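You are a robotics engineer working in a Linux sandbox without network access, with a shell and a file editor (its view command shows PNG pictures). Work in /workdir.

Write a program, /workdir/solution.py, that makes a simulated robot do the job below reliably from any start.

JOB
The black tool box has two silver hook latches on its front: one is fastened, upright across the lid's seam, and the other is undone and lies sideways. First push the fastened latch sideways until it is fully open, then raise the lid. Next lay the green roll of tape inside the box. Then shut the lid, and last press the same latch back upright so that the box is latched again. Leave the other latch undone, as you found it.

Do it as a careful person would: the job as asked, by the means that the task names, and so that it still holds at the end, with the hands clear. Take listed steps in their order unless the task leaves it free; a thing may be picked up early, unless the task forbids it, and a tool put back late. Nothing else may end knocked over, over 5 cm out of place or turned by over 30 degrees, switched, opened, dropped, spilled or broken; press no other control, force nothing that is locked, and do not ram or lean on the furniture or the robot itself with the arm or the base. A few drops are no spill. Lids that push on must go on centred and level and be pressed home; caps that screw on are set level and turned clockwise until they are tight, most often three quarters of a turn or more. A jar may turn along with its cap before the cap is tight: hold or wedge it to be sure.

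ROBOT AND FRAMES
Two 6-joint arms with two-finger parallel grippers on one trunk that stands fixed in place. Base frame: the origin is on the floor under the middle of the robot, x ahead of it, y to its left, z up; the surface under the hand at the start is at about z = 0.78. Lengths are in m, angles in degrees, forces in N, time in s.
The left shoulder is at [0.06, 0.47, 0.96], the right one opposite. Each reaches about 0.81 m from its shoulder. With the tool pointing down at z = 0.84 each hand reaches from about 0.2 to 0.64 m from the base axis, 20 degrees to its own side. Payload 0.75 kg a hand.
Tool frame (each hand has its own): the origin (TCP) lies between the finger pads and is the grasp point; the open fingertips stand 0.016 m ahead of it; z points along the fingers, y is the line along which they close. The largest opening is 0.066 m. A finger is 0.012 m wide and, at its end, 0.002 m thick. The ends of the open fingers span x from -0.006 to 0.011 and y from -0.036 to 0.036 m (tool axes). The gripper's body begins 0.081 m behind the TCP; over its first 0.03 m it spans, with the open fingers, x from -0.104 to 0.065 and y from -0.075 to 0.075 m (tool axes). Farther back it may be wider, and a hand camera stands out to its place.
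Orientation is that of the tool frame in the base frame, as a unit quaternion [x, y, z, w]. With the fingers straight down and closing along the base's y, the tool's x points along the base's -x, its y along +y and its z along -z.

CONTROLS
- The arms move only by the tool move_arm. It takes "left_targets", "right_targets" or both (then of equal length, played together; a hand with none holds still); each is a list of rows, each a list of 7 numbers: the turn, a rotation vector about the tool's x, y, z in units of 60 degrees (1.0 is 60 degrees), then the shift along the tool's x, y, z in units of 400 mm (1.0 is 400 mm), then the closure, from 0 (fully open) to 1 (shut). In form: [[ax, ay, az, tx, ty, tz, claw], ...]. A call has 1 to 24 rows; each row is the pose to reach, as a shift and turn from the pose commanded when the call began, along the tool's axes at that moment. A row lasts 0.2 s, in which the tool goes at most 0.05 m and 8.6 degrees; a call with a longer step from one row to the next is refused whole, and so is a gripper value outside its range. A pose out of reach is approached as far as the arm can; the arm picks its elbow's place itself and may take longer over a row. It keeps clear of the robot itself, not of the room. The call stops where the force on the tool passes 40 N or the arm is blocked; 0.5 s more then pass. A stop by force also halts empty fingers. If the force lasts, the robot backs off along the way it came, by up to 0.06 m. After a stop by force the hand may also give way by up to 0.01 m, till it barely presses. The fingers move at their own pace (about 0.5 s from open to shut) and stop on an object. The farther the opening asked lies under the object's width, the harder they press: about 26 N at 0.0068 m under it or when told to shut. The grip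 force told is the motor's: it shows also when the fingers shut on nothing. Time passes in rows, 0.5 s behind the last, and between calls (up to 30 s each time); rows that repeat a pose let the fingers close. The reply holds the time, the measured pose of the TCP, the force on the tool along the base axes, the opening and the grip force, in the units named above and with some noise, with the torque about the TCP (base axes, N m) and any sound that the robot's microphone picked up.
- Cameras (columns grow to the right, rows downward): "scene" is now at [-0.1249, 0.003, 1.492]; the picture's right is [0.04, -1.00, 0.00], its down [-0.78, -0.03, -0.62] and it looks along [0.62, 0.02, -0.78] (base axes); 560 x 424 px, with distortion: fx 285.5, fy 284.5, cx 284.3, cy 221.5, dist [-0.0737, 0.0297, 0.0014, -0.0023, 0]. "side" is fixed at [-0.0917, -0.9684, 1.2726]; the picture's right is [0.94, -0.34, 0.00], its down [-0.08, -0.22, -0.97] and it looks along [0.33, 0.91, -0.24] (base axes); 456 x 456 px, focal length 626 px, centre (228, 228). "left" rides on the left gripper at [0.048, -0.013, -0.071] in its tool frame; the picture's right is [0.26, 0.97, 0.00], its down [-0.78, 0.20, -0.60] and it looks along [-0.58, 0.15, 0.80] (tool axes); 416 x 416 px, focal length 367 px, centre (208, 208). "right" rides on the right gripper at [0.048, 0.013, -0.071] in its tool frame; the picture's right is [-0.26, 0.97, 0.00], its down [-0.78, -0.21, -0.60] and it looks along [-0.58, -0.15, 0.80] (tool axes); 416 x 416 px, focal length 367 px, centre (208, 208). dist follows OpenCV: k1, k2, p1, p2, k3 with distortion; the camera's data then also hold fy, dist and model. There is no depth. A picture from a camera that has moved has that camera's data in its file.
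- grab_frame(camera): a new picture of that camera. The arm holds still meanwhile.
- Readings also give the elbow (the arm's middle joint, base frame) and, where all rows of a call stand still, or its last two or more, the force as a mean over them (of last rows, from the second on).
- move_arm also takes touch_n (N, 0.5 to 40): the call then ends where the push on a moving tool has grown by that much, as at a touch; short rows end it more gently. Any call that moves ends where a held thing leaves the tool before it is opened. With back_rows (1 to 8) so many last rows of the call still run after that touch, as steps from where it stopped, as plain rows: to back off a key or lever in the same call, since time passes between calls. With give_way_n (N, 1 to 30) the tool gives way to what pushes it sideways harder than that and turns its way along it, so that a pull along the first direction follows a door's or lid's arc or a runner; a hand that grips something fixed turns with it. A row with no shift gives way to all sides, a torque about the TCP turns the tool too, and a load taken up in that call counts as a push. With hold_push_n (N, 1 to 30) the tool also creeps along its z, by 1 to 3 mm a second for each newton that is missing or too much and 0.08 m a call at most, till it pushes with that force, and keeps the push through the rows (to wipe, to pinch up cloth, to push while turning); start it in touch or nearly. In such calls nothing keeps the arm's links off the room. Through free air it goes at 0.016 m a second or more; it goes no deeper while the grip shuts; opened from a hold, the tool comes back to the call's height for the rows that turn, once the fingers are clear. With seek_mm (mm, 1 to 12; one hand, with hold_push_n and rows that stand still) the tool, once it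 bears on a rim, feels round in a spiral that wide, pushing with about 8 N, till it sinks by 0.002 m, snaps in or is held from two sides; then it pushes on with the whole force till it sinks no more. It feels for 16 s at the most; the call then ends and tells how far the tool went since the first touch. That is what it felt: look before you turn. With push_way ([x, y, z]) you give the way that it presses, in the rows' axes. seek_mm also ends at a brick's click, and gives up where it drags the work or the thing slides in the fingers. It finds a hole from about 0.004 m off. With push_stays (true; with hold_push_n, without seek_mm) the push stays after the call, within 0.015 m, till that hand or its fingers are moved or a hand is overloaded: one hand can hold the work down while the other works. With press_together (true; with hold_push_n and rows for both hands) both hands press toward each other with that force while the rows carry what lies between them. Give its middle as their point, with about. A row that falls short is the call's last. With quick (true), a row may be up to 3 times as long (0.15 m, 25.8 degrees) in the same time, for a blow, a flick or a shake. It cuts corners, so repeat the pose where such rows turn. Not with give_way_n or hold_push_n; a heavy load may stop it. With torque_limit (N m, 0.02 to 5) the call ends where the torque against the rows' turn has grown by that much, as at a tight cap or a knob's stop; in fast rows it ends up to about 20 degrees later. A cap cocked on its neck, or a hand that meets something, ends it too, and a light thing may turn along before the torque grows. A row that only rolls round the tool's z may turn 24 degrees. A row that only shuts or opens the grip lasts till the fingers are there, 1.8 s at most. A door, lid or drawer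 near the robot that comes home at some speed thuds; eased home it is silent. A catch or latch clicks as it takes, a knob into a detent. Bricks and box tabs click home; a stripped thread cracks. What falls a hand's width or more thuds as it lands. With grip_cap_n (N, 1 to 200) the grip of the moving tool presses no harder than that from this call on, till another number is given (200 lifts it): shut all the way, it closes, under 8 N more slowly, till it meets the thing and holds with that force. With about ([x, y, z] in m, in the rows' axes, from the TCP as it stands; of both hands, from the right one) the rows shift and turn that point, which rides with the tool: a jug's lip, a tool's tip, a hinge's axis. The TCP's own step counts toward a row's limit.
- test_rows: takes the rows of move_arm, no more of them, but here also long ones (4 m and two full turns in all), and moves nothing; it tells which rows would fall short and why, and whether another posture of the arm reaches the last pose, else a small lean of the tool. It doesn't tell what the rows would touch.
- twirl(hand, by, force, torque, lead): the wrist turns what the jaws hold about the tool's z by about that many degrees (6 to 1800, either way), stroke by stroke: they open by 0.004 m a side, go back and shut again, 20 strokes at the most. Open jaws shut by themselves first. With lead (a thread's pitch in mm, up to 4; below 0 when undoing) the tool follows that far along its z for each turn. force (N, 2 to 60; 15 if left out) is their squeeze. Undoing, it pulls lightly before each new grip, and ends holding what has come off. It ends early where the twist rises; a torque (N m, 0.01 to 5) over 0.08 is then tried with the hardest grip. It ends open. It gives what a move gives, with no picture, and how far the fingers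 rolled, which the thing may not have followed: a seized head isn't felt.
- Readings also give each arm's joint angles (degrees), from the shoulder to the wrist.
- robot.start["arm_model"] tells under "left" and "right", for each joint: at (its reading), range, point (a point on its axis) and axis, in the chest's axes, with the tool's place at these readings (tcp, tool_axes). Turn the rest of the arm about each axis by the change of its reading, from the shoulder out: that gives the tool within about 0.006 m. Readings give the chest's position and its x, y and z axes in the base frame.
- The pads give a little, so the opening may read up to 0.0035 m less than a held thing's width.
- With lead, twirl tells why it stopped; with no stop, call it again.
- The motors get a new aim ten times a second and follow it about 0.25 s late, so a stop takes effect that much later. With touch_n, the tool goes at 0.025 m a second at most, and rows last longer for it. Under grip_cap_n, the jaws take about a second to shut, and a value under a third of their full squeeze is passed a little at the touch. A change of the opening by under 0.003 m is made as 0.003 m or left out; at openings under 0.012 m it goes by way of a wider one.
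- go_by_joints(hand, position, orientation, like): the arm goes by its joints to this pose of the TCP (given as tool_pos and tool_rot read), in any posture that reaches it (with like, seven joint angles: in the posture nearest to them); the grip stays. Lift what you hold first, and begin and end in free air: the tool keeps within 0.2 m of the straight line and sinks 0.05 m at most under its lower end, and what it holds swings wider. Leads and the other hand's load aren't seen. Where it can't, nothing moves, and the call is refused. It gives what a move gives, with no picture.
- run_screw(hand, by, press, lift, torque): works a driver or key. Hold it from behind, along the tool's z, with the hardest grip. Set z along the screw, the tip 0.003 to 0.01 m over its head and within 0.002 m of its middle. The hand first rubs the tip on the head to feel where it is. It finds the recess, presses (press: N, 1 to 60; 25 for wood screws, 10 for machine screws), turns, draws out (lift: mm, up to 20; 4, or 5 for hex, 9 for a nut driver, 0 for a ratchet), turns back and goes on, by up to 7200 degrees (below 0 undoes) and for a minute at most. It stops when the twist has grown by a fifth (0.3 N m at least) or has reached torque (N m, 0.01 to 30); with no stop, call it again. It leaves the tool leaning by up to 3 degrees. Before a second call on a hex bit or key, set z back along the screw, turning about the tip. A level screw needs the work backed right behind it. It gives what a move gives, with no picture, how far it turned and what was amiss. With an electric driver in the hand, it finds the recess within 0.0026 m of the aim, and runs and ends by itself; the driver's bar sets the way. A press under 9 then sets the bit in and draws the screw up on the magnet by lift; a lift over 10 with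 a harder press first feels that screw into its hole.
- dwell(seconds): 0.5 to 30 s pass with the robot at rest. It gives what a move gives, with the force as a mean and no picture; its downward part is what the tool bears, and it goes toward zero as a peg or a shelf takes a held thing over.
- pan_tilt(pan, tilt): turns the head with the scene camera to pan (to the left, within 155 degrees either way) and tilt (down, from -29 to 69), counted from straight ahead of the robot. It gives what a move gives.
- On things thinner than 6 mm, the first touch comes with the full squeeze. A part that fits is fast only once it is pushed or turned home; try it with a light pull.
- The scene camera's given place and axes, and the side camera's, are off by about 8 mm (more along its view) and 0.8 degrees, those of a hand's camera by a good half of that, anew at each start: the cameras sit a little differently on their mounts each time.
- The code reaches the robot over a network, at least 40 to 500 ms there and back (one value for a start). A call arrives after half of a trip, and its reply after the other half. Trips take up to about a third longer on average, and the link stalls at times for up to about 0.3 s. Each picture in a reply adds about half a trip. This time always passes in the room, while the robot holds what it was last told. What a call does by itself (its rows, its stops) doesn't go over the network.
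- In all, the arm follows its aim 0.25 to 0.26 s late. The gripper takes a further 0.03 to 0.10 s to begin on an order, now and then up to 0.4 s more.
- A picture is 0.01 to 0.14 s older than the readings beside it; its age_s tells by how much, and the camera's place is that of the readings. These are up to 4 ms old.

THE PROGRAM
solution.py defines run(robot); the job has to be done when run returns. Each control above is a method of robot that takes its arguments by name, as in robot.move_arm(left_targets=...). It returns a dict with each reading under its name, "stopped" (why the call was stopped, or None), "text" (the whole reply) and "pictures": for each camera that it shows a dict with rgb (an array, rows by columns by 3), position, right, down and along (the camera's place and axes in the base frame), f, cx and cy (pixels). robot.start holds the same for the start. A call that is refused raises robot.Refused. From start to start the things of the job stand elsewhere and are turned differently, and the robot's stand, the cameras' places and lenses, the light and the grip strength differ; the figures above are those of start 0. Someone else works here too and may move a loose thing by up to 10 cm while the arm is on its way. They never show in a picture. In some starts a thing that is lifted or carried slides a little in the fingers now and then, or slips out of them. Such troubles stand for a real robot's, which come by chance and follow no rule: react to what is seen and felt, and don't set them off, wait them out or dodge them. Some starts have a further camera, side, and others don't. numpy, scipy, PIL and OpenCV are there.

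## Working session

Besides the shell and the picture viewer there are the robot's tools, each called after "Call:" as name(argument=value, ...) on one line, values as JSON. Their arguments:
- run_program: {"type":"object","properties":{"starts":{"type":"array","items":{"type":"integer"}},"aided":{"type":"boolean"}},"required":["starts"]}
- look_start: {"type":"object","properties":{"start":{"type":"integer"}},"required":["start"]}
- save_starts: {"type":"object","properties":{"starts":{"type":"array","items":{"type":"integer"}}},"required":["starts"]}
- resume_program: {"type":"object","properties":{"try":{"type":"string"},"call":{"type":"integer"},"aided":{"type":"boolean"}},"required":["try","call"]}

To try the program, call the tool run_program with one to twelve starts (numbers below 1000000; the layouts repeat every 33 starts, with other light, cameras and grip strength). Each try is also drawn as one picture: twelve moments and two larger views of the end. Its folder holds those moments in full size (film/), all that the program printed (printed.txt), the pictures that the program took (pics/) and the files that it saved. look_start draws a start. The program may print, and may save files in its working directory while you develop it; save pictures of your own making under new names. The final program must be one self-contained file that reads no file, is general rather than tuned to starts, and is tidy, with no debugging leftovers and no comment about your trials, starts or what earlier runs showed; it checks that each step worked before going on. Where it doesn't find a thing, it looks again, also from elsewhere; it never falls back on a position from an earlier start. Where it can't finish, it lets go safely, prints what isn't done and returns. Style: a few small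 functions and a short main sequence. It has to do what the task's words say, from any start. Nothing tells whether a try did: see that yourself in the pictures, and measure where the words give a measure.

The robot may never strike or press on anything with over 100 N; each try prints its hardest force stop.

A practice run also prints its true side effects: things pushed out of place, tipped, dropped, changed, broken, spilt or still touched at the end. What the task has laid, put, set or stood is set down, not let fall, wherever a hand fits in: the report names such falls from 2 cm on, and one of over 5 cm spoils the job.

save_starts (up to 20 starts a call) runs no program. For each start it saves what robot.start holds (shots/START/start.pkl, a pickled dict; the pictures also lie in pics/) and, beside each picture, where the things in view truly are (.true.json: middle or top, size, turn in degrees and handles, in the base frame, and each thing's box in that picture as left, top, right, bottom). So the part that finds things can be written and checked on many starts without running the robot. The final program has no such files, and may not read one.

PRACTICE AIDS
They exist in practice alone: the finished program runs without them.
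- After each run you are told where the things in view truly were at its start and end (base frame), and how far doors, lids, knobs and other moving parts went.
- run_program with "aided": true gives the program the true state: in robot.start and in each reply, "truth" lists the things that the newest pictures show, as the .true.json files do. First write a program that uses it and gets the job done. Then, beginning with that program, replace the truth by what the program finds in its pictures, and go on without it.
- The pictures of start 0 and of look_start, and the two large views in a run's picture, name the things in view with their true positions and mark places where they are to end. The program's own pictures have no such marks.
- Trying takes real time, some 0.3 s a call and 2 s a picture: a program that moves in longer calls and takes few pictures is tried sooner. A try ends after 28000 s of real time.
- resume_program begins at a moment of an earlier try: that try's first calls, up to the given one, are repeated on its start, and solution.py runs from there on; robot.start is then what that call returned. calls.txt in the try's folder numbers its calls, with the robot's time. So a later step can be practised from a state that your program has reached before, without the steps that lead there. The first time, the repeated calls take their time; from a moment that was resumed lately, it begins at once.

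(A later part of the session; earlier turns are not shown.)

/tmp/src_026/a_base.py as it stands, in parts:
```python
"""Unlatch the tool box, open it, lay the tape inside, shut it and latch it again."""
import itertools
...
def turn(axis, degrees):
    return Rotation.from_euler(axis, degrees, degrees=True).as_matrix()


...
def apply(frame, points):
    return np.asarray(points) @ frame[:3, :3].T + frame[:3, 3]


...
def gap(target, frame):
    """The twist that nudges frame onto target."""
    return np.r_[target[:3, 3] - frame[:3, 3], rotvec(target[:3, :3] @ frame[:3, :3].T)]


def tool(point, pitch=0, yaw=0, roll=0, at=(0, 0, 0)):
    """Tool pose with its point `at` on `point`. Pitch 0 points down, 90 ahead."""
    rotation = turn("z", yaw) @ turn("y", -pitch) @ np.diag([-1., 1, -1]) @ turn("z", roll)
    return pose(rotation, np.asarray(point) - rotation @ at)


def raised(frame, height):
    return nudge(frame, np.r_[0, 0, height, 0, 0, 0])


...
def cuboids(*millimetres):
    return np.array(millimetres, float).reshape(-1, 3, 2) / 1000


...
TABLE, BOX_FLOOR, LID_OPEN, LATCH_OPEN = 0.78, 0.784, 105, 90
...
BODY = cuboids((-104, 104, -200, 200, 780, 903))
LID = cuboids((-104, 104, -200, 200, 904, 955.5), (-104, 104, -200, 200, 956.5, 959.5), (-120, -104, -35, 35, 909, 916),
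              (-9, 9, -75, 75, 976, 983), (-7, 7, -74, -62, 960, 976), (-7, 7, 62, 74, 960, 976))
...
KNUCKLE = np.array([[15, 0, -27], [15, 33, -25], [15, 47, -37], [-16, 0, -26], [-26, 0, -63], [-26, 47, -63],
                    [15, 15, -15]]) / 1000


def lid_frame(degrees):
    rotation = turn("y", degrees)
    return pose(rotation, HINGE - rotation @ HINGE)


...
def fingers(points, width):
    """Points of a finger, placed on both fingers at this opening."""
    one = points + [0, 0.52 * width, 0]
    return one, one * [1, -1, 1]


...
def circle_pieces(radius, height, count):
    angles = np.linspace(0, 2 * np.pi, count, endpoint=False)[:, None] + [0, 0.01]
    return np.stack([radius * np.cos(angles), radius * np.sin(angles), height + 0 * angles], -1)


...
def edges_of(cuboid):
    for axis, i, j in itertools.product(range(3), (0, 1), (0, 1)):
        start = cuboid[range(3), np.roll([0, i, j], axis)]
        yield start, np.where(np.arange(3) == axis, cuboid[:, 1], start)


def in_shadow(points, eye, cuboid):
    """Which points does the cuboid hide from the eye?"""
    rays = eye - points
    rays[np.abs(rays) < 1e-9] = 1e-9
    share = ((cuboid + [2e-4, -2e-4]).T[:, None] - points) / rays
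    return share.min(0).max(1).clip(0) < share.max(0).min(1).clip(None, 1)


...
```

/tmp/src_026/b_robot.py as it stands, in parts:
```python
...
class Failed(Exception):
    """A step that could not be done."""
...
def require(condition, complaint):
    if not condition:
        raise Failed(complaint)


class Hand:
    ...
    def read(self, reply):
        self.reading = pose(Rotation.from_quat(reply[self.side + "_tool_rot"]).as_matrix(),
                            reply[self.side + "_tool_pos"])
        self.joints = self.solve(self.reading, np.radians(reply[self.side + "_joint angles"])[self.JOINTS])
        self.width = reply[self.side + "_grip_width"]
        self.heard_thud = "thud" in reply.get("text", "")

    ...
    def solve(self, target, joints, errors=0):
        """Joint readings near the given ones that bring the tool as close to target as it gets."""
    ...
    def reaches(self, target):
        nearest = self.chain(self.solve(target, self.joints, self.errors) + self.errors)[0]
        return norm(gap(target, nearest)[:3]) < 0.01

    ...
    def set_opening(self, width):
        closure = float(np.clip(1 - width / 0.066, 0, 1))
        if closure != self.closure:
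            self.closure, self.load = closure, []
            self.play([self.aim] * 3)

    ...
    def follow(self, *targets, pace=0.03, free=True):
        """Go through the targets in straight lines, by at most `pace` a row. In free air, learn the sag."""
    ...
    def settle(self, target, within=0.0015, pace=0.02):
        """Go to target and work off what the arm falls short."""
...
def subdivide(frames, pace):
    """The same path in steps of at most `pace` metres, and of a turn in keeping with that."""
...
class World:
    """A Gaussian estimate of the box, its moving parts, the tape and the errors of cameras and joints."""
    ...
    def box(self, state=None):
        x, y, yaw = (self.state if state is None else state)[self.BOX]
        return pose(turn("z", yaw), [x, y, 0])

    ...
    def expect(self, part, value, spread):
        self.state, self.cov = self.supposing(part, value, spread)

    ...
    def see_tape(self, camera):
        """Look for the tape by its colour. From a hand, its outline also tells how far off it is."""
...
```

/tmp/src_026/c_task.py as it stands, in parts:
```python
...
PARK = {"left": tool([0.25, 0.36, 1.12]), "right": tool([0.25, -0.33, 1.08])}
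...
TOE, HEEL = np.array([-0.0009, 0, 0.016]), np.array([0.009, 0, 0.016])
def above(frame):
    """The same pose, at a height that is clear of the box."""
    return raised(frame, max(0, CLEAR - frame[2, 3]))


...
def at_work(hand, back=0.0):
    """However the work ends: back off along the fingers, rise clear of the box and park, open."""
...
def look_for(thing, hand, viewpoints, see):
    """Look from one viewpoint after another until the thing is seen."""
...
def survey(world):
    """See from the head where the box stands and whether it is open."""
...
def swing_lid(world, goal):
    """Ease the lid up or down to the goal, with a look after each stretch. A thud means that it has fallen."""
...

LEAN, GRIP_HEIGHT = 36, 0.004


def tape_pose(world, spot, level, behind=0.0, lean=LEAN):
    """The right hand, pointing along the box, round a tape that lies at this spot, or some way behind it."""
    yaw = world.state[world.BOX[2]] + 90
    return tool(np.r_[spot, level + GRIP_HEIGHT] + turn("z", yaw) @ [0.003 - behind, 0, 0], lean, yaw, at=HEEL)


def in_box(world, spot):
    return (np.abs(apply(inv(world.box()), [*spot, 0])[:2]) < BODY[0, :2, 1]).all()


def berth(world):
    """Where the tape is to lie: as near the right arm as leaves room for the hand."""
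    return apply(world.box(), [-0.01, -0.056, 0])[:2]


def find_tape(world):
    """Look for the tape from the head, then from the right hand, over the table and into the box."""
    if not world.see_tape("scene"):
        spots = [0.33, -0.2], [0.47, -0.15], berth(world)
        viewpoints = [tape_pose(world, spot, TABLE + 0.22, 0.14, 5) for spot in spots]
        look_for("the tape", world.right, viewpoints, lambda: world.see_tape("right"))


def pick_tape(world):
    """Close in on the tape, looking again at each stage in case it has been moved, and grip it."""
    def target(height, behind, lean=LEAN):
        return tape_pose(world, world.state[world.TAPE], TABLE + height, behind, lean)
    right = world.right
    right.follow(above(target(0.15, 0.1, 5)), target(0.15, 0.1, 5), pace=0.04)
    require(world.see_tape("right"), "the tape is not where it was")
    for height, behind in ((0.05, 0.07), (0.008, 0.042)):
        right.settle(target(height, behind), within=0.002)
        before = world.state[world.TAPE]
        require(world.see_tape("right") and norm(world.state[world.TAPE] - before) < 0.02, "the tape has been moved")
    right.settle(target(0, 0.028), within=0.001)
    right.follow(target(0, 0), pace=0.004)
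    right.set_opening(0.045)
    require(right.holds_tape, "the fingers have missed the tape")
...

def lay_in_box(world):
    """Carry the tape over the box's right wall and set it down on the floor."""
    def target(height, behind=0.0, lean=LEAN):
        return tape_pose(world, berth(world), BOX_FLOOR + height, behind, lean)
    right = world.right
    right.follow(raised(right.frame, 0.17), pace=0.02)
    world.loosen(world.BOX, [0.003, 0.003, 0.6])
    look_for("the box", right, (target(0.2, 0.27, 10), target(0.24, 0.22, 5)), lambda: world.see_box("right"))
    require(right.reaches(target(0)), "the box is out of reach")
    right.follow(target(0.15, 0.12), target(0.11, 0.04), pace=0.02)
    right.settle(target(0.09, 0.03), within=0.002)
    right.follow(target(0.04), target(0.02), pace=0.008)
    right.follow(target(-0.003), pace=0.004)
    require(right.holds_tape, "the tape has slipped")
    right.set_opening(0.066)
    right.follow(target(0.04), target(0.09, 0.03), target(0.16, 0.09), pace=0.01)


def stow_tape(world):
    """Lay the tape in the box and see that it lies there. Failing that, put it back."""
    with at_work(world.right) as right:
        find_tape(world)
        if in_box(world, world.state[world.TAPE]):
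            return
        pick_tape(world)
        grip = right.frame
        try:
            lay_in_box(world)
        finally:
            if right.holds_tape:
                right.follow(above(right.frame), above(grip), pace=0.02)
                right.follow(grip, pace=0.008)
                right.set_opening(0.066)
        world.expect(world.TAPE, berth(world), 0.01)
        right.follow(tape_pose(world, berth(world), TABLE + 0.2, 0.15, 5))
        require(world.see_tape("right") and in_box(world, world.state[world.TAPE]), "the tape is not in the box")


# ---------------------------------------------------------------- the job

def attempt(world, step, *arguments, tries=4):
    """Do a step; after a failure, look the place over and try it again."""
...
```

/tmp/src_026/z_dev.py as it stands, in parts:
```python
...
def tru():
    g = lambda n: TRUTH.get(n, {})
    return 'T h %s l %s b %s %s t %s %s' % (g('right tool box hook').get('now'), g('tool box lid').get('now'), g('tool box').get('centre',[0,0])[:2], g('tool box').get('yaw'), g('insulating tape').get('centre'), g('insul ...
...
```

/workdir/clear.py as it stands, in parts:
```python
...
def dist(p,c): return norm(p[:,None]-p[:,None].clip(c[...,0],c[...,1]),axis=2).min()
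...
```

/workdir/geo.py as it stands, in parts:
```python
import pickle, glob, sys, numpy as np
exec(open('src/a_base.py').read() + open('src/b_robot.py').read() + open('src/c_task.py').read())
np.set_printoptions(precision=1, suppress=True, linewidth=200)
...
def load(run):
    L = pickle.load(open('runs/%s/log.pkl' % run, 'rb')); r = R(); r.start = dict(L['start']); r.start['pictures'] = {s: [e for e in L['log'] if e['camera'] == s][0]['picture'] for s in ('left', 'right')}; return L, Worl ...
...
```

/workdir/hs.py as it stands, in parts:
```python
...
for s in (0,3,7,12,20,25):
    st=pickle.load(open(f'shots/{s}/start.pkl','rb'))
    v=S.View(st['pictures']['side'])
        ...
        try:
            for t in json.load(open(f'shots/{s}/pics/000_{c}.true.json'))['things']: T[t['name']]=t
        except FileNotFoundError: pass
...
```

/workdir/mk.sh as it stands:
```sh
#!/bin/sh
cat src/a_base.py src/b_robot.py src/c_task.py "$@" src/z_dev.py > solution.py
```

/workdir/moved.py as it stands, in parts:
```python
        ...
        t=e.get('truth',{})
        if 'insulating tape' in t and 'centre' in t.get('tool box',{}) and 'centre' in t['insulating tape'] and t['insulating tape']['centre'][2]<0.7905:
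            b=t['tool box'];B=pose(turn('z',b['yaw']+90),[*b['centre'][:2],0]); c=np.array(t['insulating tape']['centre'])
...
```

```bash
cd /workdir && python3 - <<'E'
import re
p='src/a_base.py'; s=open(p).read()
old='''                    [15, 15, -15]]) / 1000
'''
new='''                    [15, 15, -15]]) / 1000
# The bulk of a hand (tool frame): the fingers' rail, the block on its front, and the open fingers.
HAND = cuboids((-26, 16, -78, 78, -95, -55), (-97, -55, -23, 23, -140, -98), (-15, 15, -55, 55, -55, -20),
               (-3, 9, -38, 38, -20, 14))
'''
assert old in s; s=s.replace(old,new); open(p,'w').write(s)

p='src/c_task.py'; s=open(p).read()
a=s.index('LEAN, GRIP_HEIGHT = 36, 0.004'); b=s.index('def lay_in_box(world):')
s=s[:a]+'''LEAN, GRIP_HEIGHT = 36, 0.004
# How the hand may lean and swerve to grip the tape. The flat ways get by the box's corners and under its open lid.
STANCES = (LEAN, 0), (50, 0), (50, 20), (50, -20)


def tape_pose(world, spot, level, behind=0.0, lean=LEAN, swerve=0):
    """The right hand, pointing along the box, round a tape that lies at this spot, or some way behind it."""
    yaw = world.state[world.BOX[2]] + 90 + swerve
    return tool(np.r_[spot, level + GRIP_HEIGHT] + turn("z", yaw) @ [0.003 - behind, 0, 0], lean, yaw, at=HEEL)


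def tape_by_box(world):
    """Where the tape lies in the box's frame."""
    return apply(inv(world.box()), [*world.state[world.TAPE], 0])[:2]


def tape_in_box(world):
    return (np.abs(tape_by_box(world)) < BODY[0, :2, 1]).all()


def berth(world):
    """Where the tape is to lie: as near the right arm as leaves room for the hand."""
    return apply(world.box(), [-0.01, -0.056, 0])[:2]


def find_tape(world):
    """Look for the tape from the head, then from the right hand, beside the box and into it."""
    if not world.see_tape("scene"):
        spots = *apply(world.box(), [[0.1, -0.26, 0], [-0.05, -0.33, 0]])[:, :2], berth(world)
        viewpoints = [tape_pose(world, spot, TABLE + 0.22, 0.14, 5) for spot in spots]
        look_for("the tape", world.right, viewpoints, lambda: world.see_tape("right"))


def choose_stance(world):
    """The first stance that leaves the hand ample room by the open box, or else the one that leaves the most."""
    def room(stance):
        grip = tape_pose(world, world.state[world.TAPE], TABLE, 0, *stance)
        outline = np.concatenate([np.linspace(*edge, 20) for cuboid in HAND for edge in edges_of(cuboid)])
        gaps = [distance(apply(inv(world.box() @ frame) @ grip, outline), shape)
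                for frame, shape in ((np.eye(4), BODY), (lid_frame(LID_OPEN), LID))]
        return min(*gaps, 0.012) if world.right.reaches(grip) else -1
    stance = max(STANCES, key=room)
    require(room(stance) > -0.012, "the hand cannot get at the tape")
    return stance


def pick_tape(world):
    """Close in on the tape, looking again at each stage in case it has been moved; grip it and draw it clear.

    Gives the pose in which it can be set down again.
    """
    def target(height, behind, *stance, off_wall=-1.0):
        behind = max(behind, tape_by_box(world)[1] - BODY[0, 1, 0] + off_wall)
        return tape_pose(world, world.state[world.TAPE], TABLE + height, behind, *stance)
    right, overhead = world.right, target(0.15, 0.1, 5, off_wall=0.13)
    right.follow(above(overhead), overhead, pace=0.04)
    require(world.see_tape("right"), "the tape is not where it was")
    for height, behind in ((0.05, 0.07), (0.008, 0.042)):
        right.settle(target(height, behind, off_wall=0.045), within=0.002)
        before = world.state[world.TAPE]
        require(world.see_tape("right") and norm(world.state[world.TAPE] - before) < 0.02, "the tape has been moved")
    stance = choose_stance(world)
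    right.settle(target(0, 0.028, *stance), within=0.001)
    right.follow(target(0, 0, *stance), pace=0.004)
    right.set_opening(0.045)
    outline = np.concatenate([circle_pieces(0.036, TABLE + height, 16)[:, 0] for height in (-0.002, 0.023)])
    right.load = [apply(inv(right.frame), outline + [*world.state[world.TAPE], 0])]
    clear = target(0, 0, *stance, off_wall=0.07)
    right.follow(raised(clear, 0.008), pace=0.008)
    require(right.holds_tape, "the fingers have missed the tape")
    return clear


'''+s[b:]
a=s.index('def stow_tape(world):'); b=s.index('# ---------------------------------------------------------------- the job')
s=s[:a]+'''def stow_tape(world):
    """Lay the tape in the open box and see that it lies there. Failing that, put it back."""
    swing_lid(world, LID_OPEN)
    with at_work(world.right) as right:
        find_tape(world)
        if tape_in_box(world):
            return
        place = pick_tape(world)
        try:
            lay_in_box(world)
        finally:
            if right.holds_tape:
                right.follow(above(right.frame), above(place), pace=0.02)
                right.follow(place, pace=0.008)
                right.set_opening(0.066)
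        world.expect(world.TAPE, berth(world), 0.01)
        right.follow(tape_pose(world, berth(world), TABLE + 0.2, 0.15, 5))
        require(world.see_tape("right"), "the tape is not to be seen")
    survey(world)
    require(tape_in_box(world), "the tape is not in the box")


'''+s[b:]
s=s.replace("right.follow(raised(right.frame, 0.17), pace=0.02)","right.follow(raised(right.frame, 0.16), pace=0.02)")
open(p,'w').write(s)
E
grep -n "def edges_of" -B2 -A14 src/*.py; grep -n "distance" src/*.py
```

```text
src/a_base.py-206-
src/a_base.py-207-
src/a_base.py:208:def edges_of(cuboid):
src/a_base.py-209-    for axis, i, j in itertools.product(range(3), (0, 1), (0, 1)):
src/a_base.py-210-        start = cuboid[range(3), np.roll([0, i, j], axis)]
src/a_base.py-211-        yield start, np.where(np.arange(3) == axis, cuboid[:, 1], start)
src/a_base.py-212-
src/a_base.py-213-
src/a_base.py-214-def in_shadow(points, eye, cuboid):
src/a_base.py-215-    """Which points does the cuboid hide from the eye?"""
src/a_base.py-216-    rays = eye - points
src/a_base.py-217-    rays[np.abs(rays) < 1e-9] = 1e-9
src/a_base.py-218-    share = ((cuboid + [2e-4, -2e-4]).T[:, None] - points) / rays
src/a_base.py-219-    return share.min(0).max(1).clip(0) < share.max(0).min(1).clip(None, 1)
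src/a_base.py-220-
src/a_base.py-221-
src/a_base.py-222-def visible_pieces(view, frame, shape, obstacles, margin):
src/a_base.py:55:def drawn_back(frame, distance):
src/a_base.py:56:    return frame @ pose(position=[0, 0, -distance])
src/a_base.py:151:    def line_distances(self):
src/a_base.py:152:        """For each direction, every pixel's distance to a straight edge that runs that way."""
src/a_base.py:162:        return np.array([cv2.distanceTransform(c, cv2.DIST_L2, 3) for c in canvas])
src/a_base.py:258:    distances = view.line_distances()
src/a_base.py:272:        hits = 1 / (1 + (distances[(bins, *view.cells(pixels))] / scale) ** 2)
src/c_task.py:173:        for distance in (0.055, 0.028):
src/c_task.py:174:            left.settle(drawn_back(lip_pose(world, start, way), distance), within=0.003)
src/c_task.py:231:        gaps = [distance(apply(inv(world.box() @ frame) @ grip, outline), shape)
```

```bash
cd /workdir && python3 - <<'E'
p='src/a_base.py'; s=open(p).read()
old='def in_shadow(points, eye, cuboid):'
new='''def clearance(points, shape):
    """How far the points keep off the shape's cuboids; below zero where they reach into one."""
    return np.maximum(shape[..., 0] - points[:, None], points[:, None] - shape[..., 1]).max(2).min()


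'''+old
s=s.replace(old,new); open(p,'w').write(s)
p='src/c_task.py'; s=open(p).read()
s=s.replace("gaps = [distance(","gaps = [clearance("); open(p,'w').write(s)
E
cat src/a_base.py src/b_robot.py src/c_task.py > solution.py
cat > mc.py <<'E'
import numpy as np, pickle, json, sys, types
import solution as S
from solution import *
import clear as C
rng=np.random.default_rng(0)
res=[]
for s in range(33):
    st=pickle.load(open(f'shots/{s}/start.pkl','rb')); T={}
    for c in ('scene','left','right','side'):
        try:
            for t in json.load(open(f'shots/{s}/pics/000_{c}.true.json'))['things']: T[t['name']]=t
        except FileNotFoundError: pass
    w=World(types.SimpleNamespace(start=st)); b=T['tool box']; w.state[:3]=[*b['centre'][:2],b['yaw']+90]; w.state[3]=105
    r=w.right; j0=r.solve(PARK['right'],r.joints)
    for k in range(60):
        a=rng.uniform(0,6.283); p=np.array(T['insulating tape']['centre'][:2])+(k>0)*rng.uniform(.05,.1)*np.array([np.cos(a),np.sin(a)])
        w.state[w.TAPE]=p; q=tape_by_box(w)
        if C.dist(np.array([[*q,.8]]),BODY)<0.034 or p[0]<0.245: continue
        if q[1]<-0.275 and k>0: res.append((s,*q,99,99,36,0,0)); continue
        path=[PARK['right']]; r.joints=j0; worst=[0]
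        def follow(*t,**k):
            for f in subdivide([path[-1],*t],0.015)[1:]:
                path.append(f); r.joints=r.solve(f,r.joints); worst[0]=max(worst[0],norm(gap(f,r.frame)[:3]))
        r.follow=follow; r.settle=lambda t,**k: follow(t); w.see_tape=lambda c: True
        def opening(x): r.closure=.3; r.width=.06; opening.at=len(path)
        r.set_opening=opening
        try: stance=None; clear=pick_tape(w)
        except Failed as e: res.append((s,*q,-99,0,0,0,0)); print(s,np.round(q*1000),p.round(3),e); continue
        stance=choose_stance(w)
        follow(raised(path[-1],.16)); v=tape_pose(w,berth(w),BOX_FLOOR+.2,.27,10); follow(above(v),v)
        B=inv(w.box()); ring=r.load[0]*1
        c1=min(C.clear(B@f) for f in path); ring=apply(inv(path[opening.at-1]),np.concatenate([circle_pieces(.031,TABLE+h,24)[:,0] for h in (0,.019)])+[*p,0])
        c2=min(C.clear(B@f,pts=ring) for f in path if f[2,3]>0.83 and path.index if True) if False else min(C.clear(B@f,pts=ring) for f in path[opening.at:] if f[2,3]>0.82)
        res.append((s,*q,c1*1000,c2*1000,*stance,worst[0]*1000))
R=np.array(res); np.set_printoptions(suppress=True,linewidth=200,precision=3)
print(len(R),'cases; stances',{k:int(((R[:,5]==k[0])&(R[:,6]==k[1])).sum()) for k in STANCES})
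print('tight:');print(R[(R[:,3]<8)|(R[:,4]<15)|(R[:,7]>5)])
E
time python3 mc.py
```

```text
1530 cases; stances {(36, 0): 1512, (50, 0): 10, (50, 20): 6, (50, -20): 2}
tight:
[[15.     0.181 -0.264 44.216 39.052 36.     0.     6.625]
 [15.     0.19  -0.261 40.542 39.883 36.     0.    11.293]
 [15.     0.182 -0.256 36.2   39.105 36.     0.     8.63 ]
 [15.     0.188 -0.25  29.715 39.796 36.     0.    12.374]
 [15.     0.185 -0.239 19.29  39.479 36.     0.    13.527]
 [15.     0.189 -0.24  19.89  39.839 36.     0.    14.997]
 [29.     0.265 -0.243 47.977 52.214 36.     0.    18.216]
 [29.     0.243 -0.224 26.882 49.314 36.     0.    11.718]
 [29.     0.254 -0.231 32.355 50.891 36.     0.    16.36 ]
 [29.     0.265 -0.242 46.993 52.207 36.     0.    18.419]
 [29.     0.239 -0.251 47.212 48.596 36.     0.     5.535]
 [29.     0.229 -0.229 26.283 47.126 36.     0.     6.009]
 [29.     0.16  -0.185  0.    39.076 50.     0.     0.   ]
 [29.     0.23  -0.205 26.283 47.405 36.     0.     6.655]]
real	0m38.350s
user	0m37.297s
sys	0m0.194s
```

Call:
save_starts(starts=[62,95,128,48,1019])

```text
shots/62: start.pkl, pics/000_scene.true.json, pics/000_right.true.json, pics/000_left.true.json, pics/000_side.true.json
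shots/95: start.pkl, pics/000_scene.true.json, pics/000_right.true.json, pics/000_left.true.json, pics/000_side.true.json
shots/128: start.pkl, pics/000_scene.true.json, pics/000_right.true.json, pics/000_left.true.json, pics/000_side.true.json
shots/48: start.pkl, pics/000_scene.true.json, pics/000_right.true.json, pics/000_left.true.json, pics/000_side.true.json
shots/1019: start.pkl, pics/000_scene.true.json, pics/000_right.true.json, pics/000_left.true.json, pics/000_side.true.json
```

```bash
cd /workdir && cat > mkplace.py <<'E'
import pickle, sys
PL=eval(sys.argv[1])
rows=[]
for s,p in PL.items():
    st=pickle.load(open(f'shots/{s}/start.pkl','rb'))
    rows.append((list(st['right_tool_pos'])+list(st['left_tool_pos']),p))
open('src/y_place.py','w').write('''

PLACES = %r
_stow, _DONE, _choose = stow_tape, [], choose_stance
def choose_stance(world):
    s = _choose(world); print('stance', s, 'tape by box', np.round(tape_by_box(world) * 1000)); return s
def stow_tape(world):
    """dev: first put the tape at a chosen awkward place"""
    key = np.r_[world.robot.start['right_tool_pos'], world.robot.start['left_tool_pos']]
    d, place = min((norm(key - k), p) for k, p in PLACES)
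    if _DONE or d > 0.003 or place is None: return _stow(world)
    if place == 'shut':
        _DONE.append(1); swing_lid(world, 0); raise Failed('dev: lid shut on purpose')
    with at_work(world.right) as right:
        find_tape(world); pick_tape(world)
        right.follow(raised(right.frame, 0.03))
        spot = apply(world.box(), [*place, 0])[:2]; world.expect(world.TAPE, spot, 0.01)
        st = choose_stance(world); t = lambda h, b: tape_pose(world, spot, TABLE + h, b, *st)
        right.follow(t(0.04, 0.11), pace=0.02); right.settle(t(0.014, 0.03)); right.follow(t(0.012, 0), pace=0.004); right.follow(t(0.004, 0), pace=0.004)
        right.set_opening(0.066); right.follow(t(0.02, 0.03), t(0.03, 0.11), pace=0.008)
        _DONE.append(1)
    survey(world); print('dev: placed, lid', world.state[3], tru())
    return _stow(world)
''' % rows)
E
python3 mkplace.py "{1019:None, 29:(0.165,-0.2), 62:(0.14,-0.218), 95:(0.2,-0.19), 128:(0.23,-0.25), 21:(0.11,-0.237), 13:(0.06,-0.236), 6:(-0.135,-0.215), 2:(-0.143,-0.195), 0:(0.0,-0.236), 48:(0.17,-0.27), 11:'shut'}" && ./mk.sh src/y_place.py && python3 -c "import solution"
```

```text
(no output)
```

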